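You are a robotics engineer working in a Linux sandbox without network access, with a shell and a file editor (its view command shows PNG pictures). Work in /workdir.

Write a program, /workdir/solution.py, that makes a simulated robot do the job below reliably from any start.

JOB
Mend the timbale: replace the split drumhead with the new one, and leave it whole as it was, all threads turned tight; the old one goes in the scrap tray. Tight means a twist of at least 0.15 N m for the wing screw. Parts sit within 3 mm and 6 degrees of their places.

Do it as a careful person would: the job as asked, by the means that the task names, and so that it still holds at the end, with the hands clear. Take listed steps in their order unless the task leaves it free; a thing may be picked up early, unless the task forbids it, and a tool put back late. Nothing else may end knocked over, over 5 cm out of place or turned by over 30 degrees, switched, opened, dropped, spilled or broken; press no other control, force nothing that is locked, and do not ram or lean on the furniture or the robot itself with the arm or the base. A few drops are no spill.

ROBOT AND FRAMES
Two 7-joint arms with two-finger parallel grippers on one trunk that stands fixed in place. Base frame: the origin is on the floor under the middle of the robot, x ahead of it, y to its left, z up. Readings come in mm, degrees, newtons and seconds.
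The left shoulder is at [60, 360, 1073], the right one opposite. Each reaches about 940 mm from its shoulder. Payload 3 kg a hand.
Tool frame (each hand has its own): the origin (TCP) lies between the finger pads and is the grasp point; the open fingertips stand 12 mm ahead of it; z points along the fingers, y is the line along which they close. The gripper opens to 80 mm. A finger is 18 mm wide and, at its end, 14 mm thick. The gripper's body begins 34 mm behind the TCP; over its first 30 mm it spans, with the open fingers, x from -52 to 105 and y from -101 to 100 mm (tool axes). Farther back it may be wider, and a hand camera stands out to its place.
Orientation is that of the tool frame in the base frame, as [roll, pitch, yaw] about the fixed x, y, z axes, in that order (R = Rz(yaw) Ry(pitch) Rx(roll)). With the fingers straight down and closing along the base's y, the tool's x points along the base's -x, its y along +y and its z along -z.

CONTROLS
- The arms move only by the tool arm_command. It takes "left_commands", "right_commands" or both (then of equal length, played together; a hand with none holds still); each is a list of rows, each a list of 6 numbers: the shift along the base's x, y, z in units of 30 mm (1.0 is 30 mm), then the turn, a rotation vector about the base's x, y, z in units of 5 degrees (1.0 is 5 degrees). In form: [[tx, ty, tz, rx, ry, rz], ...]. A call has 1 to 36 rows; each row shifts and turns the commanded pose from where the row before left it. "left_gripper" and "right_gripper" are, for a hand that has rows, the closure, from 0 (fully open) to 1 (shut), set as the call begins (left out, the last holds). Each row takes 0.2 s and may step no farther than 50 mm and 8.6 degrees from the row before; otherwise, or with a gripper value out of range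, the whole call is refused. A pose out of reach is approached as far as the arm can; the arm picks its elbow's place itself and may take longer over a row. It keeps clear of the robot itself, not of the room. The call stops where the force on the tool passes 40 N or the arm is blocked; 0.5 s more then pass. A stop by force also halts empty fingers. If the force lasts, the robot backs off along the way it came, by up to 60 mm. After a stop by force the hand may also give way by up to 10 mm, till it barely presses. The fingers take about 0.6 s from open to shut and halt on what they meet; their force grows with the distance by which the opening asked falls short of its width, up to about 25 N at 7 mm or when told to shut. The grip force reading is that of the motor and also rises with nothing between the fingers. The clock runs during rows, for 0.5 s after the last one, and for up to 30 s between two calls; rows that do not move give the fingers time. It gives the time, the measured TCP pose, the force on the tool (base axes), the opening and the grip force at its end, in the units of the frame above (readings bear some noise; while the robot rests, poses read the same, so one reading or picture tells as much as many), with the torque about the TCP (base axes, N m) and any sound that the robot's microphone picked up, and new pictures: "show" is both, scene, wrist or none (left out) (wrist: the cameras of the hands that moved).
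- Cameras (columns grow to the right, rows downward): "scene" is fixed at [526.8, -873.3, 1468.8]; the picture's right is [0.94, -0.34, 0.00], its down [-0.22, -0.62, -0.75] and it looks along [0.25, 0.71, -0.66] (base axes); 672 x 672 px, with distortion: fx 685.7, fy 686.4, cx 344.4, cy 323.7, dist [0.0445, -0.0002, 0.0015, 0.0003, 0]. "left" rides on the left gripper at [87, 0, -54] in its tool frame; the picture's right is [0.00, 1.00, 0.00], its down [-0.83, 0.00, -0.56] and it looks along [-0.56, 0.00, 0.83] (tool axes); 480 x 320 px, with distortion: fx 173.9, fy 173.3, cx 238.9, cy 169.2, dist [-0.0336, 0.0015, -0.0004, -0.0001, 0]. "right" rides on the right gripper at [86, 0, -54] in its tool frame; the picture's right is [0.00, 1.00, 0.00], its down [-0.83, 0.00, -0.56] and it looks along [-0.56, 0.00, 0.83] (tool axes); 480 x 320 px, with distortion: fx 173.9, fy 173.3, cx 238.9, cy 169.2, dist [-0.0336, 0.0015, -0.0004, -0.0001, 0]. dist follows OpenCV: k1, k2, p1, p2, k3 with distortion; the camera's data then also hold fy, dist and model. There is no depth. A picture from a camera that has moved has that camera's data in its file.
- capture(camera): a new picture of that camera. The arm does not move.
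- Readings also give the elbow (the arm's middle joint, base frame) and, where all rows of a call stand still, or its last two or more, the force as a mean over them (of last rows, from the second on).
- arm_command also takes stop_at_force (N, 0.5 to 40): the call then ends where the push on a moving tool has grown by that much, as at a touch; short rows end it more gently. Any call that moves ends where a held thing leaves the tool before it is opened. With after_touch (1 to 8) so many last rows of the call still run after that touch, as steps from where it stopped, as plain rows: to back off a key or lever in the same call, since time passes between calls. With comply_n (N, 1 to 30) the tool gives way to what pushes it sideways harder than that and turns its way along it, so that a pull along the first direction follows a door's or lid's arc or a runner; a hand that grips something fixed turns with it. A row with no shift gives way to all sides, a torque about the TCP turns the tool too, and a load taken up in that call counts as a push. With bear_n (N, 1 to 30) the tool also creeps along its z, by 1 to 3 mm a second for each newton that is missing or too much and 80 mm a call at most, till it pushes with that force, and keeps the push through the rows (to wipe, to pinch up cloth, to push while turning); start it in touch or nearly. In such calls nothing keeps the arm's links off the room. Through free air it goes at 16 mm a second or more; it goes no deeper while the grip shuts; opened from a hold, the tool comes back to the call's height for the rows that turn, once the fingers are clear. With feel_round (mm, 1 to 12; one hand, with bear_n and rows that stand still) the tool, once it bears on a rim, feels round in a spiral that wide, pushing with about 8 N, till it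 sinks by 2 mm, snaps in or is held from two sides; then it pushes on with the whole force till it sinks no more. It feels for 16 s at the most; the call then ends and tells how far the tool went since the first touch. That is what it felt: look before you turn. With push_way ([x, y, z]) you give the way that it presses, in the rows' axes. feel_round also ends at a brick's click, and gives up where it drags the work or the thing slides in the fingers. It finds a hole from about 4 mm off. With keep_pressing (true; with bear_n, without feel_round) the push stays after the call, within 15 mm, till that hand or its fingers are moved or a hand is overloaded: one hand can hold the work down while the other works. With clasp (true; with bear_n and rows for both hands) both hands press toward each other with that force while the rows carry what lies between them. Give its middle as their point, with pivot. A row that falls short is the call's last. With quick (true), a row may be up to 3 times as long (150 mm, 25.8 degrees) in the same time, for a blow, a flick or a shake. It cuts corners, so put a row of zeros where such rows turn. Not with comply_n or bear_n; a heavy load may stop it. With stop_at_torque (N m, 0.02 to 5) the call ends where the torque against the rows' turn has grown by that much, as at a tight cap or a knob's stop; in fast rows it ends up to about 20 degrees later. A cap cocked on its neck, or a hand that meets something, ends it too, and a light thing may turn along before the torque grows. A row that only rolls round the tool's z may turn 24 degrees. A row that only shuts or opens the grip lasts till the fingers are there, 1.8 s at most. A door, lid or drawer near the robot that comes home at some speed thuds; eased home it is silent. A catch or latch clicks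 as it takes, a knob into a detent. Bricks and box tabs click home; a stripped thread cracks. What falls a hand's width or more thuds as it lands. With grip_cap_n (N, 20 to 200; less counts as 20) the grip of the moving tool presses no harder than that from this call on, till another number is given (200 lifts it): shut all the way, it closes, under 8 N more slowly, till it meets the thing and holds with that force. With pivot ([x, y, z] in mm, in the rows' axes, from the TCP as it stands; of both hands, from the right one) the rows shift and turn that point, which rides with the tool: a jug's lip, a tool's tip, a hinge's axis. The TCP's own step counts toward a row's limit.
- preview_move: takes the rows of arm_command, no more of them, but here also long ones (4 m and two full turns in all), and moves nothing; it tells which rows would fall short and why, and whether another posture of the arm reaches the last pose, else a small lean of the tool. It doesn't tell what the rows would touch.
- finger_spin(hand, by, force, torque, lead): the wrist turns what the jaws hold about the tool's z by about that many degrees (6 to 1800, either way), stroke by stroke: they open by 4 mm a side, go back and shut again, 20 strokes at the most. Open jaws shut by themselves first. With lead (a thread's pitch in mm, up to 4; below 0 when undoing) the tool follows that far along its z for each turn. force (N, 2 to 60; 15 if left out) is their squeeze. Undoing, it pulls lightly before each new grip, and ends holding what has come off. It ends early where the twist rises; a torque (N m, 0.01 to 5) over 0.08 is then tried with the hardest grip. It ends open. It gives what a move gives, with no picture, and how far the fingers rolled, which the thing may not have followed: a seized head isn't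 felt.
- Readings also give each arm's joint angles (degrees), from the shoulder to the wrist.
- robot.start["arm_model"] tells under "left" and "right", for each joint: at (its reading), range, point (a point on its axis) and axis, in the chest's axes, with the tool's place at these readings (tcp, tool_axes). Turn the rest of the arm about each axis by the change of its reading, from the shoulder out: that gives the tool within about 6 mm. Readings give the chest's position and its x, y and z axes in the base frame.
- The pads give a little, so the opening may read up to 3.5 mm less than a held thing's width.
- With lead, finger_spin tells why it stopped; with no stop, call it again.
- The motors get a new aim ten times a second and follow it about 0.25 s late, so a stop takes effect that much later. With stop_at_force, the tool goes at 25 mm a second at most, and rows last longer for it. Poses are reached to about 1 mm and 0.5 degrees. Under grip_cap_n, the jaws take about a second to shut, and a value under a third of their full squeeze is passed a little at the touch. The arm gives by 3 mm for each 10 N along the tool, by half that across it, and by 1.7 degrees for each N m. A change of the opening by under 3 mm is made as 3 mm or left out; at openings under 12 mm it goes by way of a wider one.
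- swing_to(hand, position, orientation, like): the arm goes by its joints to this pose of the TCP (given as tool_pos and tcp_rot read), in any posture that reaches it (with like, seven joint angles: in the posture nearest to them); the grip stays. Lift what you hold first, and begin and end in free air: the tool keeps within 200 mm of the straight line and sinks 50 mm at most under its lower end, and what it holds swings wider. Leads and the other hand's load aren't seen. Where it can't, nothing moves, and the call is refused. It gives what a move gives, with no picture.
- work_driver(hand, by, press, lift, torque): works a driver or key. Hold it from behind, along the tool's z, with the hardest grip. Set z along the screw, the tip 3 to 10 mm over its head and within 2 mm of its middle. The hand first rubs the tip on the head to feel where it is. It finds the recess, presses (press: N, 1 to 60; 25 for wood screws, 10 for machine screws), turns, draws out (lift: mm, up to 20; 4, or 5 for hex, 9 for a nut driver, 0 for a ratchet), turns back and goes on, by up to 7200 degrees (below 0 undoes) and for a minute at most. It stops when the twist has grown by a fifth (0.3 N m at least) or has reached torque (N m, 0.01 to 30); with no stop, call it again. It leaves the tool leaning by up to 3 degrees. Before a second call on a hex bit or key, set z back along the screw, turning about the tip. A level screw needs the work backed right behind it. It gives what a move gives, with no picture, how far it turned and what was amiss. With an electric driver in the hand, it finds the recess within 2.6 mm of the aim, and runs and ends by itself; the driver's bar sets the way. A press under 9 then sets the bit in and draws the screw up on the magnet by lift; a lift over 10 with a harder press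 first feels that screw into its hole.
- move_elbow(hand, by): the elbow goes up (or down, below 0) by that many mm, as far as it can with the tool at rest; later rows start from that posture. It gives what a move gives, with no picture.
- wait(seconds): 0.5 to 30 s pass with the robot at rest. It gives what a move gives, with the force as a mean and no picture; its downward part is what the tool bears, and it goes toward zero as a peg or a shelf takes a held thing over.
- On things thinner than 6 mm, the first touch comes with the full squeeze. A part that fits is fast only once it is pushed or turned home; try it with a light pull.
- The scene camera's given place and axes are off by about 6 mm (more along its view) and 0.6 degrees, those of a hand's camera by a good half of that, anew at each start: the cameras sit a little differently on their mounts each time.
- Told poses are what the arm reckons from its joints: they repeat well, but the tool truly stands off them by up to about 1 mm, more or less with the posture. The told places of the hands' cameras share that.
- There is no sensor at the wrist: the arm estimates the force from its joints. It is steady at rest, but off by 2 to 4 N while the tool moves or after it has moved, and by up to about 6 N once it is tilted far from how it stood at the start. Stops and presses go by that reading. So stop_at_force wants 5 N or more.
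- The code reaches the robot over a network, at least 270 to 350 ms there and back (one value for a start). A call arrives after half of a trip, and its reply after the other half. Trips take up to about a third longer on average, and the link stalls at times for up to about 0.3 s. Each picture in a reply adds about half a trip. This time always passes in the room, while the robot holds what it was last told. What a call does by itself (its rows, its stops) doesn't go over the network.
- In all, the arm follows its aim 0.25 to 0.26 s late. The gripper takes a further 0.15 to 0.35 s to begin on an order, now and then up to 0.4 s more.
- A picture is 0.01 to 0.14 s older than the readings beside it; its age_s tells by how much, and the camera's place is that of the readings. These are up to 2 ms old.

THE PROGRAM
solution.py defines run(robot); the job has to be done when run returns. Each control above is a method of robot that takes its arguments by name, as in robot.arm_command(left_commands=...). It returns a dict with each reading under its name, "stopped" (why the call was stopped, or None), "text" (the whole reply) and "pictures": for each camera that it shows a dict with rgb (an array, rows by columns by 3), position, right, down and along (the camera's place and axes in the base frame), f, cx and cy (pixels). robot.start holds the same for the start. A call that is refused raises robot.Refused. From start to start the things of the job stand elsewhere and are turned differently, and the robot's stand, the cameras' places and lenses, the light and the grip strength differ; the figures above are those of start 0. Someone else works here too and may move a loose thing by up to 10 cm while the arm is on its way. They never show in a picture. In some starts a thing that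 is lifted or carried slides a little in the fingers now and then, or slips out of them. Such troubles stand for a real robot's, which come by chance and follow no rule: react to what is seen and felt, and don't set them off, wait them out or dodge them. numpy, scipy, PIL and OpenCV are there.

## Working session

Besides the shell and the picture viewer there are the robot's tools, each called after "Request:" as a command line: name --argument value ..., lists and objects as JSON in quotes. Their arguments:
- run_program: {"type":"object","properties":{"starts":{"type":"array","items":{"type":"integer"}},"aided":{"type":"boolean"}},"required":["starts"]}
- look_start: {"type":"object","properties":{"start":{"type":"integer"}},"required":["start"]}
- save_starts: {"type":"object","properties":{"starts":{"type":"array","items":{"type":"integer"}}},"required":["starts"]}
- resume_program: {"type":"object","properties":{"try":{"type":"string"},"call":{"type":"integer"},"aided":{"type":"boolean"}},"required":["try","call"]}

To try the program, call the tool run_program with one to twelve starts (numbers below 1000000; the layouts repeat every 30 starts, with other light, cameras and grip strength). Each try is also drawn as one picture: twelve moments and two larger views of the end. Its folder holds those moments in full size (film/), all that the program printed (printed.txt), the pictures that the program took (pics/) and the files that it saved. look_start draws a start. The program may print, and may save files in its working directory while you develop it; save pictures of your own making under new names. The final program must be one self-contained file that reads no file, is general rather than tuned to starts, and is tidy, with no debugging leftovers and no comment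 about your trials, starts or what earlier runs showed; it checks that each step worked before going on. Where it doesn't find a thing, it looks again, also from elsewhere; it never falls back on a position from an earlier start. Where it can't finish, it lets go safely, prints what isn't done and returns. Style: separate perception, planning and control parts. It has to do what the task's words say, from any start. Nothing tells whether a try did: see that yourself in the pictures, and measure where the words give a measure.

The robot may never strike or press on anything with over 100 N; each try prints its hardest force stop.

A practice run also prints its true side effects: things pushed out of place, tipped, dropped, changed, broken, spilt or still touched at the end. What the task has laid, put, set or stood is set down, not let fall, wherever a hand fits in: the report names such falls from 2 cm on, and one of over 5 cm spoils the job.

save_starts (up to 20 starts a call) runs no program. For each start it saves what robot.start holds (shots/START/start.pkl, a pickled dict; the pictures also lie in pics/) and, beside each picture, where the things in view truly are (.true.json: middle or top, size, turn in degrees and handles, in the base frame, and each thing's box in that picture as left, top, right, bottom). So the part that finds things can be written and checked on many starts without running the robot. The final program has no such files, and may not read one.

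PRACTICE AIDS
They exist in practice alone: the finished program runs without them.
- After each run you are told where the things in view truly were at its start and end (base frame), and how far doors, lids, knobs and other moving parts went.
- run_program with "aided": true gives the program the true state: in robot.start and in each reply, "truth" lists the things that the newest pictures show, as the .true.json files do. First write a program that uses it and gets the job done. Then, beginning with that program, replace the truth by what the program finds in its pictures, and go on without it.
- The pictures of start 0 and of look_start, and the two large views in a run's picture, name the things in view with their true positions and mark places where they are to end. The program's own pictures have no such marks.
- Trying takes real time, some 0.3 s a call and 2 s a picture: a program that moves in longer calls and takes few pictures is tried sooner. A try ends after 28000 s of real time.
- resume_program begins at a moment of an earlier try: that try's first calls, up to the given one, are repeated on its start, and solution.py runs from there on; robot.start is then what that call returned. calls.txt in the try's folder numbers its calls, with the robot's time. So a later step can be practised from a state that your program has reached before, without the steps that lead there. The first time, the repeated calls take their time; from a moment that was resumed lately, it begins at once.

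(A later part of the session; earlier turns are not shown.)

```bash
cd /workdir; cat src/50_job*
```

```text
# ========================================================================================= the job

class Thing:
    """A thing on the bench: how to find it from afar, how to measure it from close by, and its last known pose."""

    def __init__(self, name, find, locate, height, yaws=(0,)):
        self.name, self.find, self.locate, self.height, self.yaws = name, find, locate, height, yaws
        self.pose = None


class Repair:
    """The steps of the job. Each one checks its result, and can be begun again after trouble."""

    def __init__(self, robot):
        self.hands = [Hand(robot, "left"), Hand(robot, "right")]
        self.board = None
        self.hoop = Thing("the hoop", lambda views: find_hoop(views, BENCH_LEVEL), locate_hoop, 112, ROUND_VIEW)
        self.shell = Thing("the shell", lambda views: find_shell(views, self.board), locate_shell, 105, ROUND_VIEW)
        self.old_head = Thing("the split head", lambda views: find_head(views, BENCH_LEVEL, True), locate_head, 125)
        self.new_head = Thing("the new head", lambda views: find_head(views, BENCH_LEVEL, False), locate_head, 125)
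        self.tray = Thing("the scrap tray", lambda views: find_tray(views, self.board), locate_tray, 190)
        self.rack = Thing("the rack", lambda views: find_rack(views, self.board), locate_rack, 130)
        self.to_undo, self.to_start = list(CROSSWISE), list(CROSSWISE)
        self.misses = [0] * len(SCREW_PLACES)

    def steps(self):
        return [("find the drum and the parts", self.find_things),
                ("undo the screws", self.undo_screws),
                ("take off the hoop", self.park_hoop),
                ("put the split head in the scrap tray", self.scrap_old_head),
                ("put the new head on the shell", self.seat_new_head),
                ("put the hoop back on", self.refit_hoop),
                ("start the screws in their threads", self.start_screws),
                ("turn the screws tight", self.tighten_screws)]

    # ---- looking

    def hand_for(self, point):
        """The hand nearest to a point, after the other one has made room."""
        hand, other = sorted(self.hands, key=lambda hand: gap(shoulder(hand.side), point))
        other.go_home()
        return hand

    def search(self, *things):
        """Look round from one lookout after another until each of the things has been found."""
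        for thing in things:
            thing.pose = None
        for lookout in LOOKOUTS:
            views = []
            for hand in self.hands:
                hand.go_home()
                views += hand.survey(lookout * [1, hand.side, 1], 0, [0])
            for thing in things:
                thing.pose = thing.pose or thing.find(views)
            if all(thing.pose for thing in things):
                return
        raise Trouble(" and ".join(thing.name for thing in things if not thing.pose) + " cannot be seen")

    def measure(self, thing, hand=None):
        """A thing's pose from right above it; if it is not near its last known place, it is searched for."""
        for _ in range(4):
            if thing.pose is None:
                self.search(thing)
            known = thing.pose
            viewer = self.hand_for(shoulder(hand.side) if hand else known.p)
            if viewer.pose.tilt > 45:
                viewer.go_home()
            thing.pose = thing.locate(viewer.survey(known.p, thing.height, thing.yaws), known)
            if thing.pose and np.linalg.norm(thing.pose.p - known.p) < 20:
                return thing.pose
        raise Trouble(f"{thing.name} cannot be made out")

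    def ear(self, index):
        return self.hoop.pose.out(SCREW_PLACES[index] + EAR_HEIGHT * UP)

    def look_at_screw(self, index, hand, most_tilt):
        """A screw's pose from close by; if it is not seen as expected, the hoop is measured anew."""
        for yaws in CLOSE_VIEWS:
            screw = locate_screw(hand.survey(self.ear(index), 74, yaws), self.ear(index))
            if screw and screw.tilt < most_tilt:
                return screw
            self.measure(self.hoop, hand)
        raise Trouble("a wing screw cannot be made out")

    def take_wing(self, index, direction):
        """Put the nearer hand round the wing of an upright screw."""
        hand = self.hand_for(self.ear(index))
        screw = self.look_at_screw(index, hand, most_tilt=1)
        return WingTurner(hand, screw.out(WING_MIDDLE * UP), screw.yaw, self.hoop.pose, direction)

    # ---- the steps

    def find_things(self):
        self.search(self.hoop)
        self.board = self.measure(self.hoop).p[2] + HOOP_DEPTH - SHELL_HEIGHT
        self.search(self.new_head, self.tray, self.rack)

    def undo_screws(self):
        while self.to_undo:
            turner = self.take_wing(self.to_undo[0], UNDO)
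            turner.break_loose()
            for half_turns in (THREAD_HALF_TURNS, 2, 4, 8):
                turner.spin(half_turns)
                if turner.is_free():
                    break
            else:
                raise Trouble("a screw does not come out of its thread")
            self.to_undo.pop(0)
            turner.leave()

    def park_hoop(self):
        hand = self.hand_for(self.rack.pose.p)
        place = parking_place(self.measure(self.rack, hand))
        hoop = self.measure(self.hoop, hand)
        self.shell.pose = self.shell.pose or shell_under(hoop, self.board)
        self.old_head.pose = self.shell.pose - HEAD_DEPTH * UP
        move_hoop(hand, hoop, place)
        self.hoop.pose = place
        if gap(self.measure(self.hoop, hand).p, place.p) > 20:
            raise Trouble("the hoop is not on the rack")

    def scrap_old_head(self):
        hand = self.hand_for(self.tray.pose.p)
        tray = self.measure(self.tray, hand)
        pick_head(hand, self.measure(self.old_head, hand), -hand.side * 88, self.board)
        lay_head_in_tray(hand, tray)
        self.old_head.pose = Pose(tray.p - TRAY_DEPTH * UP)
        if not lies_in(self.measure(self.old_head, hand), tray):
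            raise Trouble("the split head does not lie in the tray")

    def seat_new_head(self):
        hand = self.hand_for(self.rack.pose.p)
        shell = self.measure(self.shell, hand)
        pick_head(hand, self.measure(self.new_head, hand), self.rack.pose.yaw - hand.side * 79, self.board)
        seat_head(hand, shell, self.rack.pose.yaw - hand.side * 110)
        self.new_head.pose = shell - HEAD_DEPTH * UP
        if not sits_on(self.measure(self.new_head, hand), self.measure(self.shell, hand), HEAD_DEPTH):
            raise Trouble("the new head does not sit level on the shell")

    def refit_hoop(self):
        hand = self.hand_for(self.rack.pose.p)
        place = self.measure(self.shell, hand) - HOOP_DEPTH * UP
        move_hoop(hand, self.measure(self.hoop, hand), place)
        self.hoop.pose = place
        if not sits_on(self.measure(self.hoop, hand), self.shell.pose, HOOP_DEPTH):
            raise Trouble("the hoop does not sit level on the head")

    def start_screws(self):
        """A screw that has missed its lug is helped into it, and then waits for its next turn."""
        while self.to_start:
            index = self.to_start[0]
            if self.misses[index] > 12:
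                raise Trouble("a screw does not take its thread")
            self.start_screw(index)
            if index in self.to_start:
                self.misses[index] += 1
                self.to_start.append(self.to_start.pop(0))

    def start_screw(self, index):
        hand = self.hand_for(self.ear(index))
        hoop = self.measure(self.hoop, hand)
        self.shell.pose = shell_under(hoop, self.board)
        mouth = lug_mouth(self.measure(self.shell, hand), self.ear(index), self.misses[index])
        screw = self.look_at_screw(index, hand, most_tilt=60)
        wing = screw.out(WING_MIDDLE * UP)
        if screw.tilt > TOPPLED:
            stand_screw_up(hand, screw, hoop, mouth)
        elif gap(wing, mouth) > 2.8:
            WingTurner(hand, wing_over(hand.side, mouth), screw.yaw, hoop, DRIVE).centre()
        else:
            turner = WingTurner(hand, wing, screw.yaw, hoop, DRIVE)
            turner.spin(2)
            if not turner.is_free():
                self.to_start.remove(index)
                turner.spin(THREAD_HALF_TURNS - 7)
            turner.leave()

    def tighten_screws(self):
        """Go round crosswise, a turn at a time, until every screw is found tight already."""
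        for _ in range(10):
            angles = []
            for index in CROSSWISE:
                turner = self.take_wing(index, DRIVE)
                angles.append(turner.tighten(limit=450))
                turner.leave()
            if all(angle is not None and angle < 35 for angle in angles):
                return
        raise Trouble("not all of the screws get tight")


def insist(robot, hands, step, tries=4):
    """Do a step; after trouble, back out and begin it again."""
    for remaining in reversed(range(tries)):
        try:
            return step()
        except (Trouble, robot.Refused):
            for hand in hands:
                hand.back_out()
            if not remaining:
                raise


def run(robot):
    repair = Repair(robot)
    steps = repair.steps()
    for number, (_, step) in enumerate(steps):
        try:
            insist(robot, repair.hands, step)
        except (Trouble, robot.Refused) as trouble:
            print(f"Stopped because {trouble}. Not done: " + "; ".join(name for name, _ in steps[number:]) + ".")
            break
    else:
        print("The timbale is mended.")
    for hand in repair.hands:
        with contextlib.suppress(Trouble, robot.Refused):
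            hand.go_home()
```

```bash
cd /workdir; cat src/20_view* src/22_fit* src/24_camera*
```

```text
# ====================================================================================== perception

class View:
    """One picture of a hand camera, with the camera's pose and the pixels its own hand hides."""

    def __init__(self, picture, camera, tool, opening):
        self.camera, self.tool, self.opening = camera, tool, opening
        self.focal = np.array([picture["f"], picture.get("fy", picture["f"])], float)
        self.centre = np.array([picture["cx"], picture["cy"]], float)
        self.lens = np.array(picture.get("dist", np.zeros(5)), float)
        rgb = np.asarray(picture["rgb"], np.float32)[..., :3] / 255
        self.lab = cv2.GaussianBlur(cv2.cvtColor(rgb, cv2.COLOR_RGB2Lab), (0, 0), 0.6)
        self.clear = self._clear_pixels()

    def project(self, points):
        local = self.camera.into(points)
        depth = np.maximum(local[..., 2], 1e-3)
        x, y = np.clip(local[..., 0] / depth, -2.5, 2.5), np.clip(local[..., 1] / depth, -2.5, 2.5)
        k1, k2, p1, p2, k3 = self.lens
        r2 = x * x + y * y
        radial = 1 + r2 * (k1 + r2 * (k2 + r2 * k3))
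        u = x * radial + 2 * p1 * x * y + p2 * (r2 + 2 * x * x)
        v = y * radial + 2 * p2 * x * y + p1 * (r2 + 2 * y * y)
        return np.stack([u, v], -1) * self.focal + self.centre

    def top_view(self, level, middle, reach, step):
        """The picture redrawn on a level plane: the plane's points, their colours, and which of them show."""
        offsets = np.stack(np.meshgrid(span(reach[0], step), span(reach[1], step), [0.0], indexing="ij"), -1)
        points = at_height(middle, level) + offsets[:, :, 0]
        pixels = self.project(points)
        return points, self.sample(pixels), self.shows(pixels)

    def darkness(self, points):
        """How black each point looks (0 to 1); a hidden point counts as half."""
        pixels = self.project(points)
        bright = np.percentile(self.lab[..., 0], 75)
        return np.where(self.shows(pixels), np.clip(3.0 - 5.0 * self.sample(pixels)[..., 0] / bright, 0, 1), 0.5)

    def sample(self, pixels):
        """Lab colours at these pixels."""
        return self._look_up(self.lab, pixels, cv2.INTER_CUBIC, cv2.BORDER_REPLICATE)

    def shows(self, pixels):
        return self._look_up(self.clear, pixels, cv2.INTER_NEAREST, cv2.BORDER_CONSTANT)[..., 0] > 0

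    @staticmethod
    def _look_up(image, pixels, interpolation, border):
        grid = np.asarray(pixels, np.float32)
        flat = grid.reshape(-1, grid.shape[-2], 2)
        return cv2.remap(image, flat, None, interpolation, borderMode=border).reshape(*grid.shape[:-1], -1)

    def _clear_pixels(self):
        clear = np.zeros(self.lab.shape[:2], np.uint8)
        clear[2:int(0.9 * len(clear)), 2:-2] = 1
        for side in (-1, 1):
            corners = [(x, side * (self.opening / 2 + y), z) for x in (-11, 11) for y, z in FINGER_SECTION]
            cv2.fillConvexPoly(clear, cv2.convexHull(self.project(self.tool.out(corners)).astype(np.int32)), 0)
        return clear


class Edges:
    """Points on a part's edges, in its own frame, with the edges' directions.

    Where `dark` is set, the edge runs anticlockwise, as the camera sees it, round the darker side.
    """

    def __init__(self, points, directions, dark):
        self.points, self.directions = np.reshape(points, (-1, 3)), np.reshape(directions, (-1, 3))
        self.dark = np.broadcast_to(dark, len(self.points))

    def __add__(self, other):
        return Edges(np.vstack([self.points, other.points]), np.vstack([self.directions, other.directions]),
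                     np.r_[self.dark, other.dark])

    def where(self, keep):
        return Edges(self.points[keep], self.directions[keep], self.dark[keep])

    @classmethod
    def line(cls, start, end, spacing, dark=False):
        run = np.subtract(end, start, dtype=float)
        count = max(1, int(np.linalg.norm(run) / spacing))
        return cls(start + np.outer((np.arange(count) + 0.5) / count, run), np.tile(run, (count, 1)), dark)

    @classmethod
    def loop(cls, corners, spacing, dark=False):
        runs = np.roll(corners, -1, 0) - corners
        lengths = np.linalg.norm(runs, axis=1)
        ends = np.cumsum(lengths)
        marks = np.arange(spacing / 2, ends[-1], spacing)
        side = np.searchsorted(ends, marks)
        share = 1 - (ends[side] - marks) / lengths[side]
        return cls(corners[side] + share[:, None] * runs[side], runs[side], dark)

    @classmethod
    def silhouette(cls, corners, eye, spacing, dark=False):
        """The outline of the corners' convex hull as seen from the eye."""
        ahead = unit(corners.mean(0) - eye)
        across = unit(np.cross(ahead, np.eye(3)[np.argmin(np.abs(ahead))]))
        rays = corners - eye
        flat = rays @ np.c_[across, np.cross(across, ahead)] / np.maximum(rays @ ahead, 1e-3)[:, None]
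        return cls.loop(corners[cv2.convexHull(flat.astype(np.float32), returnPoints=False)[:, 0]], spacing, dark)


def circle(radius, z, count=72):
    """Corners of a level circle, anticlockwise from above."""
    angles = np.arange(count) * 2 * np.pi / count
    return np.c_[radius * np.cos(angles), radius * np.sin(angles), np.full(count, z)]


def edge_normals(view, edges, pose):
    """The edge points' pixels, and the unit normals there, pointing away from the darker side."""
    pixels = view.project(pose.out(edges.points))
    along = unit(view.project(pose.out(edges.points + 0.1 * unit(edges.directions))) - pixels)
    return pixels, along[:, ::-1] * [-1, 1]


def contrast_of(step, dark):
    """The strength of steps in Lab colour; across a dark edge only a rise in lightness counts."""
    return np.where(dark, 0.4 * np.maximum(step[..., 0], 0), np.linalg.norm(step * [1.0, 1.5, 1.5], axis=-1))


def distinctness(contrast):
    return contrast ** 2 / (contrast ** 2 + 5.0 ** 2)


def match_edges(view, edges, pose, reach, masked):
    """Look for each model edge in the picture, about `reach` pixels to either side of where it should be.

    Returns the points in view, their normals in the picture, how far along these the edge lies,
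    and how distinct it is (0 to 1).
    """
    pixels, normals = edge_normals(view, edges, pose)
    if masked:
        keep = view.shows(pixels)
        edges, pixels, normals = edges.where(keep), pixels[keep], normals[keep]
    if not len(pixels):
        return edges.points, normals, np.zeros(0), np.zeros(0)
    steps = span(2.5 * reach + 2, 0.5)
    probes = pixels[:, None] + steps[:, None] * normals[:, None]
    along = normals[:, None, ::-1] * [1, -1]
    profile = sum(view.sample(probes + side * along) for side in (-0.8, 0.0, 0.8)) / 3
    contrast = contrast_of(profile[:, 2:] - profile[:, :-2], edges.dark[:, None])
    before, middle, after = contrast[:, :-2], contrast[:, 1:-1], contrast[:, 2:]
    place = steps[2:-2] + 0.25 * (before - after) / np.minimum(before - 2 * middle + after, -1e-6)
    distinct = np.where((middle >= before) & (middle > after), distinctness(middle), 0)
    best = np.arange(len(pixels)), np.argmax(distinct * np.exp(-0.5 * (steps[2:-2] / reach) ** 2), axis=1)
    return edges.points, normals, np.where(distinct[best] > 0, place[best], 0), distinct[best]


def fit_outline(views, outline, guess, spread, reach=3.0, masked=True):
    """Move a part from a guessed pose until its outline lies on the edges in the pictures.

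    outline(eye) gives the Edges seen from a point of the part's frame. spread says how far the guess may be
    off along and about the part's axes. Returns the pose and the share of the outline that was found.
    """
    spread = np.maximum(spread, 1e-3)
    step, support = np.zeros(6), 0.0
    for width in np.r_[np.repeat(np.geomspace(reach, 1.0, 4), 3), 1.0, 1.0]:
        pose = guess.nudged(step)
        nudged = [guess.nudged(step + 0.01 * axis) for axis in np.eye(6)]
        normal_matrix, pull, found = np.diag(spread ** -2.0), -step / spread ** 2, []
        for view in views:
            edges = outline(pose.into(view.camera.p))
            points, normals, offset, distinct = match_edges(view, edges, pose, width, masked)
            pixels = view.project(pose.out(points))
            slopes = np.array([np.sum((view.project(n.out(points)) - pixels) * normals, 1) / 0.01 for n in nudged])
            weight = distinct / (1 + (offset / (0.7 * width)) ** 2) ** 2 / width
            normal_matrix = normal_matrix + (slopes * weight) @ slopes.T
            pull = pull + (slopes * weight) @ offset
            found.append(distinct * np.exp(-0.5 * offset ** 2))
        step = step + np.linalg.solve(normal_matrix, pull)
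        found = np.concatenate(found)
        support = found.sum() / max(len(found), 12)
    return guess.nudged(step), support


def support_of(fit):
    return fit[1]


def span(reach, step):
    return np.arange(-(reach // step), reach // step + 1) * step


def trial_points(points, xs, ys, zs, yaws):
    """Every combination of these shifts and turns as a step for Pose.nudged, and the points moved by each."""
    steps = np.array(list(itertools.product(xs, ys, zs, [0], [0], yaws)), float)
    return steps, np.einsum("kij,nj->kni", turn(steps[:, 3:]), points) + steps[:, None, :3]


def search_outline(views, outline, guess, xs, ys, zs=(0,), yaws=(0,)):
    """The best of these shifts and turns of a guessed pose, as a start for fit_outline."""
    score = 0.0
    for view in views:
        edges = outline(guess.into(view.camera.p))
        normals = edge_normals(view, edges, guess)[1]
        steps, points = trial_points(edges.points, xs, ys, zs, yaws)
        pixels = view.project(guess.out(points))
        contrast = contrast_of(view.sample(pixels + normals) - view.sample(pixels - normals), edges.dark)
        score = score + np.where(view.shows(pixels), distinctness(contrast / 3), 0.2).sum(1)
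    return guess.nudged(steps[np.argmax(score)])


def pad_edges(opening):
    """The edges of the two black finger pads that stand out clearly, in the tool's frame."""
    lines = []
    for side in (-1, 1):
        corners = (PAD_OUTLINE + [0, opening / 2, 0]) * [1, side, 1]
        for start, end in zip(corners, corners[1:]):
            start, end = (start, end)[::-side]
            lines.append(Edges.line(start + 0.15 * (end - start), end + 0.15 * (start - end), 1.0, dark=True))
    return sum(lines[1:], lines[0])


def camera_mount(view):
    """The camera's true pose on its hand, from where the finger pads show; None if they are not clear."""
    eye = view.tool.into(view.camera.p)
    edges = pad_edges(view.opening)
    edges.points = edges.points - eye
    told = view.tool @ Pose(eye)
    normals = edge_normals(view, edges, told)[1]
    steps, points = trial_points(edges.points, span(12, 1), span(8, 1), span(12, 1), [0])
    pixels = view.project(told.out(points))
    outside, inside = view.sample(pixels + 1.5 * normals)[..., 0], view.sample(pixels - 1.5 * normals)[..., 0]
    score = np.clip(outside - inside, -5, 20) - 0.3 * np.maximum(inside - 25, 0)
    guess = told.nudged(steps[np.argmax(score.mean(1))])
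    pose, support = fit_outline([view], lambda _: edges, guess, [3, 3, 3, 0.1, 0.1, 0.1], reach=2, masked=False)
    return Pose(eye) @ pose.inverse() @ view.camera if support > 0.35 else None


class HandCamera:
    """Turns a hand camera's pictures into views, and learns from the first few how it sits on its mount."""

    def __init__(self):
        self.told_mounts, self.seen_mounts = [], []

    def view(self, picture, tool, opening):
        told = Pose(picture["position"], orthonormal(np.transpose([picture[k] for k in ("right", "down", "along")])))
        self.told_mounts.append(tool.inverse() @ told)
        tool = told @ Pose.mean(self.told_mounts).inverse()
        if len(self.seen_mounts) < 5 and opening > 75:
            mount = camera_mount(View(picture, told, tool, opening))
            if mount is not None:
                self.seen_mounts.append(mount)
        if not self.seen_mounts:
            return View(picture, told, tool, opening)
        middle = np.median([mount.p for mount in self.seen_mounts], 0)
        return View(picture, tool @ Pose(middle, Pose.mean(self.told_mounts).R), tool, opening)
```

```bash
cd /workdir; cat src/26_find*
```

```text
def head_outline(eye):
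    corners = np.vstack([circle(HEAD_RADIUS, 0), circle(HEAD_RADIUS, RING_HEIGHT), circle(FILM_RADIUS, FILM_HEIGHT)])
    return Edges.silhouette(corners, eye, 4.0) + Edges.loop(circle(FILM_RADIUS, FILM_HEIGHT), 6.0)


def hoop_outline(eye):
    corners = np.vstack([circle(radius, z) for radius, z in HOOP_PROFILE])
    return Edges.silhouette(corners, eye, 4.0) + Edges.loop(circle(HOOP_BORE, HOOP_HEIGHT), 6.0)


def outer_arcs(radius, z, share):
    """The outward parts of four small circles round the screws' places."""
    arcs = []
    for place in SCREW_PLACES:
        edges = Edges.loop(circle(radius, z, 24) + place, 1.5)
        arcs.append(edges.where((edges.points - place) @ unit(place) > radius * math.cos(math.pi * share)))
    return sum(arcs[1:], arcs[0])


def ear_outline(_):
    return outer_arcs(EAR_RADIUS, EAR_HEIGHT, 0.6)


def lug_outline(eye):
    """The lugs' tops, as far as a head on the shell would not hide them."""
    edges = outer_arcs(LUG_RADIUS, -LUG_DEPTH, 0.75) + outer_arcs(LUG_MOUTH, -LUG_DEPTH, 1.0)
    passing = edges.points + (eye - edges.points) * (LUG_DEPTH - 2) / (eye[2] + LUG_DEPTH)
    return edges.where(np.hypot(passing[:, 0], passing[:, 1]) > HEAD_RADIUS + 1)


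def rim_outline(_):
    return Edges.loop(circle(SHELL_RADIUS, -0.5), 4.0)


def wing_outline(eye):
    return Edges.silhouette(WING_CORNERS, eye, 1.2, dark=True)


def find_discs(view, level):
    """Rough poses of level round things of a head's size, best first; `level` is any height near theirs."""
    step = 2.5
    points, lab, shown = view.top_view(level, view.tool.p + 80 * view.tool.R[:, 0], (480, 480), step)
    lab = cv2.GaussianBlur(lab * np.float32([1.0, 1.5, 1.5]), (0, 0), 0.8)
    slope = np.gradient(lab, axis=0) + 1j * np.gradient(lab, axis=1)
    doubled = np.sum(slope ** 2, axis=-1) * ndimage.binary_erosion(shown)
    doubled = doubled / (np.abs(doubled) + 9.0)
    offsets = span(130, step)[:, None] + 1j * span(130, step)
    radii = np.arange(60.0, 125.0, step)
    votes = []
    for radius in radii:
        ring = np.exp(-0.5 * ((np.abs(offsets) - radius) / step) ** 2)
        votes.append(signal.fftconvolve(doubled, ring * np.exp(-2j * np.angle(offsets)) / ring.sum(), "same").real)
    best, size = np.max(votes, 0), radii[np.argmax(votes, 0)]
    peaks = np.argwhere((best == ndimage.maximum_filter(best, 21)) & (best > 0.15))
    peaks = sorted(map(tuple, peaks), key=lambda peak: -best[peak])[:5]
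    return [Pose(view.camera.p + (points[peak] - view.camera.p) * 81.0 / size[peak]) for peak in peaks]


def fit_round(views, outline, guess, reach, tilt):
    """Fit a round part that lies near a guess or has been slid from there by up to `reach`.

    Returns its pose and the share of its outline that was found.
    """
    starts = [search_outline(views, outline, guess, span(10, 2), span(10, 2), span(12, 3)),
              search_outline(views, outline, guess, span(reach, 3), span(reach, 3))]
    starts = [search_outline(views, outline, start, span(3, 1), span(3, 1), span(3, 1.5)) for start in starts]
    return max((fit_outline(views, outline, start, [4, 4, 4, tilt, tilt, 0]) for start in starts), key=support_of)


def is_split(views, head):
    """Whether a head's film shows a black tear."""
    film = head.out(np.vstack([circle(radius, FILM_HEIGHT, 4 * radius) for radius in range(4, 50, 3)]))
    return np.median([np.mean(view.darkness(film) > 0.75) for view in views]) > 0.01


def locate_head(views, guess, reach=FARTHEST_MOVE):
    pose, support = fit_round(views, head_outline, guess, reach, tilt=3.0)
    return pose if support > 0.42 else None


def turn_to_wings(views, hoop):
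    """The hoop turned by the least that brings the screws' places onto the wings, and how black these show."""
    wings = np.vstack([SCREW_PLACES + (EAR_HEIGHT + WING_MIDDLE + rise) * UP for rise in (-6, -2, 2)])
    steps, points = trial_points(wings, [0], [0], [0], np.arange(-45, 45))
    dark = np.mean([view.darkness(hoop.out(points)) for view in views], (0, 2))
    dark = ndimage.gaussian_filter1d(dark, 3, mode="wrap")
    return hoop.nudged(steps[np.argmax(dark)]), np.ptp(dark)


def locate_hoop(views, guess, reach=FARTHEST_MOVE):
    pose, support = fit_round(views, hoop_outline, guess, reach, tilt=2.0)
    pose, wings = turn_to_wings(views, pose)
    if support < 0.4 or wings < 0.2:
        return None
    pose = search_outline(views, ear_outline, pose, [0], [0], [0], span(4, 0.5))
    return fit_outline(views, lambda eye: hoop_outline(eye) + ear_outline(eye), pose, [2, 2, 2, 2, 2, 2], 1.5)[0]


def guess_screw(views, ear):
    """Likely poses of a screw that stands in its ear or leans there, with how black their wings show."""
    inside = np.array([(x, y, z) for x in (-12.5, -6, 0, 6, 12.5) for y in (-1.5, 1.5) for z in (-1.5, -9)])
    outside = np.array([(x, 0, z) for x in (-18, 18) for z in (-2, -9)] + [(x, 0, 4) for x in (-9, 0, 9)])
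    leans = np.array([(x, y, 0) for x in span(50, 3) for y in span(50, 3)])
    tilts = np.linalg.norm(leans, axis=1)
    guesses = []
    for lowest, highest, sunk in ((0, 9, 0), (0, 9, THREAD_DEPTH), (9, 50, 0)):
        for spin in range(0, 180, 15):
            axes = turn(leans[(lowest <= tilts) & (tilts < highest)]) @ turn(spin * UP)
            points = ear + np.einsum("kij,nj->kni", axes, np.vstack([inside, outside]) + (WING_TOP - sunk) * UP)
            dark = np.mean([view.darkness(points) for view in views], 0)
            score = dark[:, :len(inside)].mean(1) - 0.3 * dark[:, len(inside):].mean(1)
            guesses.append((score.max(), Pose(ear, axes[np.argmax(score)]) @ Pose(-sunk * UP)))
    return sorted(guesses, key=lambda guess: -guess[0])[:12]


def locate_screw(views, ear):
    """A screw's pose from its black wing; one that leans only a little is given as upright under its wing."""
    fits = []
    for black, guess in guess_screw(views, ear):
        spread = [1.5, 1.5, 3, 4, 4, 10]
        if guess.tilt < 8.9:
            guess, spread = Pose.level(guess.out(WING_MIDDLE * UP) - WING_MIDDLE * UP, guess.yaw), [3, 3, 3, 0, 0, 10]
        pose, support = fit_outline(views, wing_outline, guess, spread)
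        if support > 0.22:
            fits.append((support + 0.3 * black - 0.04 * (pose.tilt > 1), pose))
    return max(fits, key=lambda fit: fit[0])[1] if fits else None


def fit_rim(views, guess, reach):
    start = search_outline(views, rim_outline, guess, span(reach, 3), span(reach, 3))
    start = search_outline(views, rim_outline, start, span(3, 1), span(3, 1))
    return fit_outline(views, rim_outline, start, [3, 3, 0, 0, 0, 0], reach=2)


def fit_lugs(views, guess):
    start = search_outline(views, lug_outline, guess, span(2, 2), span(2, 2), [0], span(45, 1))
    start = search_outline(views, lug_outline, start, span(4, 1), span(4, 1), [0], span(3, 0.5))
    return fit_outline(views, lug_outline, start, [2, 2, 0, 0, 0, 2], reach=1.5)


def locate_shell(views, guess):
    """The standing shell's pose from its rim and its lugs, with or without a head on it."""
    starts = [guess] + [fit_rim(views, guess, reach)[0] for reach in (12, FARTHEST_MOVE)]
    pose, support = max((fit_lugs(views, start) for start in starts), key=support_of)
    return Pose.level(pose.p, wrap(pose.yaw, 90)) if support > 0.35 else None


def locate_tray(views, guess):
    return find_tray(views, guess.p[2] - TRAY_HEIGHT)


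def locate_rack(views, guess):
    return find_rack(views, guess.p[2] - RACK_HEIGHT)


def find_hoop(views, level):
    """The hoop, anywhere in the views: a disc of its size with four black wings round it."""
    rated = []
    for view in views:
        for disc, scale in itertools.product(find_discs(view, level), np.arange(0.84, 1.1, 0.04)):
            guess = Pose(view.camera.p + (disc.p - view.camera.p) * scale - 12 * UP)
            guess = search_outline([view], hoop_outline, guess, span(12, 3), span(12, 3))
            pose, support = fit_outline(views, hoop_outline, guess, [4, 4, 4, 0, 0, 0], reach=1.5)
            rated.append((support + turn_to_wings(views, pose)[1], pose))
    return locate_hoop(views, max(rated, key=lambda entry: entry[0])[1], 3.0) if rated else None


def find_head(views, level, split):
    for view in views:
        for disc in find_discs(view, level):
            head = locate_head([view], disc - 8 * UP, 15)
            if head is not None and is_split([view], head) == split:
                return head
    return None


def find_shell(views, board):
    level = board + SHELL_HEIGHT
    fits = [fit_rim(views, Pose(at_height(disc.p, level)), 24) for view in views for disc in find_discs(view, level)]
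    pose, support = max(fits, key=support_of, default=(None, 0))
    return pose if support > 0.4 else None


def find_tray(views, board):
    """The red square tray that stands on the board."""
    for view in views:
        points, lab, shown = view.top_view(board + TRAY_HEIGHT, view.tool.p, (480, 480), 2.0)
        red = ndimage.binary_opening(shown & (lab[..., 1] > 22) & (lab[..., 1] > 0.95 * lab[..., 2]), iterations=2)
        labels, count = ndimage.label(red)
        for label in range(1, count + 1):
            middle, sides, yaw = cv2.minAreaRect(points[labels == label][:, :2].astype(np.float32))
            if np.all(np.abs(np.array(sides) - TRAY_WIDTH - 5) < 22):
                guess = Pose.level(at_height(middle, board + TRAY_HEIGHT), wrap(yaw, 90))
                return fit_outline([view], tray_outline, guess, [6, 6, 0, 0, 0, 3], reach=5)[0]
    return None


def tray_outline(eye):
    corners = [(x * half, y * half, z) for x in (-1, 1) for y in (-1, 1)
               for half, z in ((TRAY_WIDTH / 2, 0), (TRAY_WIDTH / 2 - 2, -TRAY_HEIGHT))]
    return Edges.silhouette(np.array(corners), eye, 6.0)


def find_rack(views, board):
    """The rack, by its row of four holes; its x points across it, away from the robot."""
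    for view in views:
        points, lab, shown = view.top_view(board + RACK_HEIGHT, view.tool.p, (300, 300), 1.0)
        light = lab[..., 0]
        surround = ndimage.grey_closing(light, size=(1, 11))
        surround = np.minimum(surround, ndimage.grey_closing(light, size=(11, 1)))
        hole = cv2.GaussianBlur((surround - light) / (surround + 20) * shown, (0, 0), 1.5)
        peaks = np.argwhere((hole == ndimage.maximum_filter(hole, 9)) & (hole > 0.08))
        spots = np.array([points[tuple(peak)] for peak in sorted(peaks, key=lambda peak: -hole[tuple(peak)])[:150]])
        rows = []
        for first, last in itertools.combinations(spots, 2):
            if abs(gap(first, last) - np.ptp(RACK_HOLES)) < 5:
                middle, along = (first + last) / 2, unit(last - first)
                inner = middle + np.outer(RACK_HOLES[1:3], along)
                miss = np.linalg.norm(spots[:, None] - inner, axis=-1).min(0).max()
                between = view.sample(view.project(middle + np.outer([-60, -50, -40, -10, 0, 10, 40, 50, 60], along)))
                if miss < 2.5 and between[:, 1:].std(0).max() < 5 and between[:, 2].mean() > 8:
                    rows.append((miss, Pose.level(middle, wrap(bearing(along) + 90, 180))))
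        if rows:
            return min(rows, key=lambda row: row[0])[1]
    return None
```

```bash
cd /workdir; cat dev/wrap.py dev/build.sh dev/ed.py dev/lg.sh; cat dev/mock.py; cat /tmp/m1.py
```

```text
# ---------------- dev wrapper
import pickle as _pk, builtins as _b, time as _t, traceback as _tb, inspect as _ins, zlib as _z
_LOG = open('log.txt', 'w'); _S = dict(truth=[], t=0, n=0, calls=0, last=None)
np.set_printoptions(precision=1, suppress=True, linewidth=250)
def _log(*a): _b.print(f"{_S['calls']:4d} {_S['t']:7.1f}", *a, file=_LOG, flush=True)
def print(*a): _log('PRINT', *a); _b.print(*a)
def _where(): return '>'.join(f.function for f in _ins.stack(0)[::-1] if f.function not in ('insist', '<listcomp>', '<module>', 'run', '_run', '_where', 'call', '_play', '_go', 'wrapped', '<lambda>') and f.filename == _ins.stack(0)[0].filename)
class _Robot:
    def __init__(s, r): s._r = r; s.start = r.start; s.Refused = r.Refused
    def __getattr__(s, k):
        def call(**a):
            try: rep = getattr(s._r, k)(**a)
            except s._r.Refused as e: _log('REFUSED', k, e); raise
            _S['calls'] += 1; _S['t'] = rep.get('time', _S['t'])
            if rep.get('pictures') and 'truth' in rep: _S['truth'] = [t for t in rep['truth'] if 'centre' in t and 'foot_top_z' in t]
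            h = a.get('hand') or a.get('camera') or ('left' if 'left_commands' in a else 'right' if 'right_commands' in a else _S['last']); _S['last'] = h
            if k == 'swing_to': _S[h] = np.array(a['position'])
            if k == 'arm_command' and h in _S: _S[h] = _S[h] + 30 * np.sum(a[h + '_commands'], 0)[:3]
            if k == 'capture':
                _S['n'] += 1; d = {x: v for x, v in rep.items() if x not in ('text',)}; d['where'] = _where()
                d['pictures'] = {c: dict(p, rgb=cv2.imencode('.png', np.asarray(p['rgb']))[1]) for c, p in rep['pictures'].items()}
                _pk.dump(d, open(f"v{_S['n']:03d}.pkl", 'wb')); _log('.', 'pic', _S['n'], h, d['where'])
            elif h in ('left', 'right'):
                snd = [l for l in rep.get('text', '').split('\n') if 'sound' in l.lower() or 'heard' in l.lower() or 'microphone' in l.lower()]
                _log('!' if rep.get('stopped') or snd else '.', _where(), h[0], rep[h + '_tool_pos'], rep[h + '_tcp_rot'], 'o', rep[h + '_opening'], 'F', rep[h + '_wrist_force'], 'Tz', rep[h + '_torque'][2], 'q', np.round(rep[h + '_joint angles']).astype(int), (rep.get('stopped') or '')[:90], *snd, 'DR', _S.get(h, 0) - np.array(rep[h + '_tool_pos']))
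            return rep
        return call
_NAMES = dict(hoop=['drum hoop'], head=['split drumhead', 'new drumhead'], screw=['wing screw'], shell=['timbale shell'], tray=['scrap tray'], rack=[])
def _truth(kind, pose):
    T = [t for t in _S['truth'] if t['name'] in _NAMES[kind]]
    if not T or pose is None: return ''
    t = min(T, key=lambda t: gap(t['centre'], pose.p)); c = np.array(t['centre'], float)
    c[2] = dict(hoop=c[2] - 10.7, head=c[2] - 5.35, screw=c[2], shell=t['foot_top_z'][1], tray=t['foot_top_z'][1])[kind]
    per = 180 if kind == 'screw' else 90
    return f"err {pose.p - c} dyaw {0 if kind == 'head' else wrap(pose.yaw - t['yaw'], per):.1f} | true {c} tilt {t['tilt']} top {t['foot_top_z'][1]}"
def _patch(name):
    f = globals()[name]
    def wrapped(*a, **k):
        _S['depth'] = _S.get('depth', 0) + 1; t0 = _t.process_time()
        try: r = f(*a, **k)
        finally: _S['depth'] -= 1
        if not _S['depth']: _log('SEE', name, None if r is None else f'{r.p} yaw {r.yaw:.1f} tilt {r.tilt:.1f}', _truth(name.split('_')[1], r), f'cpu {_t.process_time() - t0:.1f}')
        return r
    globals()[name] = wrapped
for _n in [n for n in list(globals()) if n.split('_')[0] in ('locate', 'find') and n.split('_')[-1] in _NAMES]: _patch(_n)
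def _method(cls, name):
    f = getattr(cls, name)
    def wrapped(self, *a, **k):
        r = f(self, *a, **k); _log('RES', name, r); return r
    setattr(cls, name, wrapped)
_method(Hand, 'load'); _method(WingTurner, 'tighten'); _method(WingTurner, 'is_free')
def _trouble(self, *a): Exception.__init__(self, *a); _log('TROUBLE', *a, _where())
Trouble.__init__ = _trouble
_run = run
def run(robot):
    r = _Robot(robot)
    _pk.dump({k: v for k, v in robot.start.items() if k != 'pictures'} | {'pictures': {c: dict(p, rgb=cv2.imencode('.png', np.asarray(p['rgb']))[1]) for c, p in robot.start['pictures'].items()}}, open('v000.pkl', 'wb'))
    try: _run(r)
    except Exception: _log(_tb.format_exc()); _b.print('CRASH', _tb.format_exc()[-400:])
    if 'truth' in robot.start:
        for h in ('left', 'right'):
            r.capture(camera=h)
            for t in _S['truth']: _log('END', h, t['name'], t['centre'], t['foot_top_z'], 'yaw', t['yaw'], 'tilt', t['tilt'])
#!/bin/bash
cd /workdir; cat src/*.py "$@" > solution.py; python3 -m pyflakes solution.py 2>/dev/null; python3 -c "import ast;ast.parse(open('solution.py').read())"; awk 'length>120{print FILENAME": "FNR" too long"}' src/*.py; wc -l solution.py
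def sub(p, a, b, n=1):
    s=open(p).read(); assert s.count(a)>=1, (p,a); open(p,'w').write(s.replace(a,b) if n==0 else s.replace(a,b,n))
def cut(p, a, b, new):
    s=open(p).read(); i=s.index(a); j=s.index(b,i) if b else len(s); open(p,'w').write(s[:i]+new+s[j:])
#!/bin/bash
# usage: lg.sh run from to [pattern]
awk -v a=$2 -v b=$3 '$1>=a && $1<=b' /workdir/runs/$1/log.txt | grep -E "${4:-SEE|RES|TROUBLE|REFUSED| ! |PRINT}" | grep -v ' pic ' | sed -E 's/ cpu [0-9.]+//; s/ +/ /g; s/\[ /[/g; s/\. /.0 /g; s/([0-9]\.[0-9]{2})[0-9]+/\1/g; s/[a-z_]+>([a-z_]+>[a-z_]+>[a-z_]+ )/\1/; s/[a-z_]+>([a-z_]+>[a-z_]+>[a-z_]+ )/\1/; s/[a-z_]+>([a-z_]+>[a-z_]+>[a-z_]+ )/\1/; s/, /,/g' | cut -c1-${W:-170}
exec(open('/workdir/dev/off.py').read())
import sys, inspect
class Ref(Exception): pass
class Mock:
    Refused = Ref
    def __init__(s):
        s.st = rd('/workdir/shots/3/start.pkl'); s.start = s.st; s.P = {h: tool_of(s.st, h) for h in ('left', 'right')}; s.o = dict(left=80., right=80.); s.n = 0; s.t = 0; s.tz = 0; s.fz = 0
    def rep(s, stopped=None):
        d = dict(s.st); d['stopped'] = stopped; s.n += 1
        for h, P in s.P.items():
            d[h+'_tool_pos'] = list(P.p); d[h+'_tcp_rot'] = list(Rotation.from_matrix(P.R).as_euler('xyz', degrees=True)); d[h+'_opening'] = s.o[h]
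            sd = 1 if h == 'left' else -1
            d[h+'_joint angles'] = [0]*6 + [wrap(sd*(P.yaw + 180 - azimuth(sd, P.p)), 360, -45) if P.tilt < 45 else -40]
            d[h+'_torque'] = [0, 0, s.tz]; d[h+'_wrist_force'] = [0, 0, s.fz]
        return d
    def arm_command(s, **k):
        W = [f.function for f in inspect.stack(0)]
        for h in s.P:
            if h+'_commands' not in k: continue
            rows = np.array(k[h+'_commands']); assert 1 <= len(rows) <= 36
            if h+'_gripper' in k:
                g = k[h+'_gripper']; assert 0 <= g <= 1
                s.o[h] = 80*(1-g) if g < 1 else 2.0 if 'move_hoop' in W else 6.2
                s.tz = 0; s.fz = 0
            for r in rows:
                P = s.P[h]; v = r[3:]*5; pure = np.linalg.norm(np.cross(v, P.R[:, 2])) < 0.3
                assert np.linalg.norm(r[:3]*30) <= 50 and np.linalg.norm(v) <= (24 if pure else 8.6), (r, W)
                s.P[h] = Pose(P.p + r[:3]*30, turn(v) @ P.R); s.t += 0.2
            s.t += 0.85
            if 'start_screw' in W and 'is_free' in W and 'advance' in W: s.fz = -8
            if 'stop_at_torque' in k: s.tz = 0.3; return s.rep('torque')
        return s.rep()
    def swing_to(s, hand, position, orientation, like): s.P[hand] = Pose(position, Rotation.from_euler('xyz', orientation, degrees=True).as_matrix()); s.t += 3; return s.rep()
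    def capture(s, camera): return s.rep()
    def wait(s, seconds): return s.rep()
y0 = -30
Hand._view = lambda self, reply: None
find_hoop = lambda *a: Pose([710, y0, 832]); find_head = lambda v, l, split: Pose([710, y0, 830] if split else [825, y0+320, 779])
find_tray = lambda *a: Pose([820, y0-325, 771]); find_rack = lambda *a: Pose([645, y0+285, 779])
for n in ('hoop', 'head', 'shell', 'tray', 'rack'): globals()['locate_'+n] = lambda v, g, *a, **k: g
locate_screw = lambda v, g, *a: Pose.level(g, 37)
exec(open(sys.argv[1]).read()) if len(sys.argv) > 1 else None
m = Mock(); run(m); print(m.n, m.t)
import random
_seq=[]
def locate_screw(v,g,*a):
    W=[f.function for f in inspect.stack(0)]
    if 'start_screw' in W and random.random()<0.6: return leaning(*g,random.uniform(0,360),random.choice([12,44]),0)
    return Pose.level(g,37)
```

```bash
cd /workdir; ls runs | tail -14; for r in $(ls -d runs/020* | head -6); do echo == $r; grep -E "RES tighten|PRINT|TROUBLE" $r/log.txt | cut -c1-110 | tr '\n' ';' | sed 's/  */ /g' | cut -c1-900; echo; done
```

```text
018_start3
018_start9
019_start0
019_start1
019_start21
019_start3
019_start5
019_start9
020_start0
020_start1
020_start21
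020_start3
020_start5
020_start9
== runs/020_start0
 261 720.8 TROUBLE the right hand cannot reach its goal _experiment>_fix>stand_screw_up>move>_check_arrival>; 615 1606.0 TROUBLE the fingers do not hold a wing screw _experiment>_fix>centre>_grip>_trouble; 743 1944.0 RES tighten 2.0; 778 2020.2 RES tighten None; 793 2048.6 RES tighten 2.0; 828 2124.6 RES tighten None; 843 2154.2 RES tighten 2.0; 870 2210.9 RES tighten 197.8835545761757; 885 2239.5 RES tighten 2.0; 906 2285.3 RES tighten 148.16132046707293; 926 2323.0 RES tighten 6.800000000000011; 946 2361.9 RES tighten 13.5; 961 2389.8 RES tighten 2.0; 976 2419.3 RES tighten 2.0;

== runs/020_start1
 399 1060.4 RES tighten None; 416 1093.7 RES tighten 2.0; 448 1166.3 RES tighten None; 465 1199.6 RES tighten 2.0; 488 1248.2 RES tighten 136.14061141481693; 505 1281.5 RES tighten 2.0; 528 1329.6 RES tighten 126.4192717510043; 545 1362.3 RES tighten 2.0; 562 1397.9 RES tighten 2.0; 579 1432.0 RES tighten 2.0; 596 1466.7 RES tighten 2.0; 613 1499.1 RES tighten 2.5263403590190876;

== runs/020_start21
 654 1694.7 RES tighten 2.0; 686 1766.5 RES tighten None; 703 1799.5 RES tighten 2.0; 726 1844.3 RES tighten 48.189838230672166; 743 1879.7 RES tighten 2.0; 761 1918.5 RES tighten 43.138231651535534; 778 1950.8 RES tighten 2.0; 795 1983.4 RES tighten 2.0; 812 2017.0 RES tighten 2.0; 829 2053.0 RES tighten 4.545008775099262; 846 2087.7 RES tighten 2.0; 863 2122.4 RES tighten 2.0;

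== runs/020_start3
 482 1250.3 RES tighten 2.0; 514 1324.3 RES tighten None; 531 1358.6 RES tighten 2.0; 563 1432.1 RES tighten None; 580 1468.0 RES tighten 8.423557473537471; 604 1516.3 RES tighten 94.949685173603; 621 1549.6 RES tighten 2.154820303199159; 643 1593.2 RES tighten 25.43922041892114; 660 1627.7 RES tighten 6.793562725523202; 677 1662.2 RES tighten 3.307668924714477; 699 1704.3 RES tighten 12.055704252888148; 716 1738.2 RES tighten 2.140175212555789;

== runs/020_start5
 142 399.9 TROUBLE the right hand met something in its way _experiment>_fix>stand_screw_up>follow>_check_arr; 211 573.7 TROUBLE a wing screw cannot be made out _experiment>_disturb>look_at_screw>_trouble; 280 748.5 TROUBLE a wing screw cannot be made out _experiment>_disturb>look_at_screw>_trouble; 361 954.7 TROUBLE a wing screw cannot be made out _experiment>start_screws>start_screw>look_at_screw>_troub; 412 1086.1 TROUBLE a wing screw cannot be made out _experiment>start_screws>start_screw>look_at_screw>_troub; 463 1217.0 TROUBLE a wing screw cannot be made out _experiment>start_screws>start_screw>look_at_screw>_troub; 514 1346.3 TROUBLE a wing screw cannot be made out _experiment>start_screws>start_screw>look_at_screw>_troub;

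== runs/020_start9
 115 321.0 TROUBLE the right hand cannot reach its goal _experiment>_disturb>move>_check_arrival>_trouble; 290 748.9 TROUBLE the left hand cannot reach its goal _experiment>_disturb>move>_check_arrival>_trouble; 568 1478.7 RES tighten 2.2032820181687214; 583 1505.8 RES tighten 7.534031380579449; 613 1576.8 RES tighten None; 643 1647.9 RES tighten None; 658 1682.8 RES tighten 4.440686387119229; 673 1710.7 RES tighten 2.0; 689 1743.1 RES tighten 38.81697427771667; 706 1777.0 RES tighten 62.094822438810695; 721 1811.9 RES tighten 8.866238176090178; 736 1838.4 RES tighten 2.0; 751 1873.1 RES tighten 11.388337839686955; 766 1903.4 RES tighten 13.892030921005272;
```

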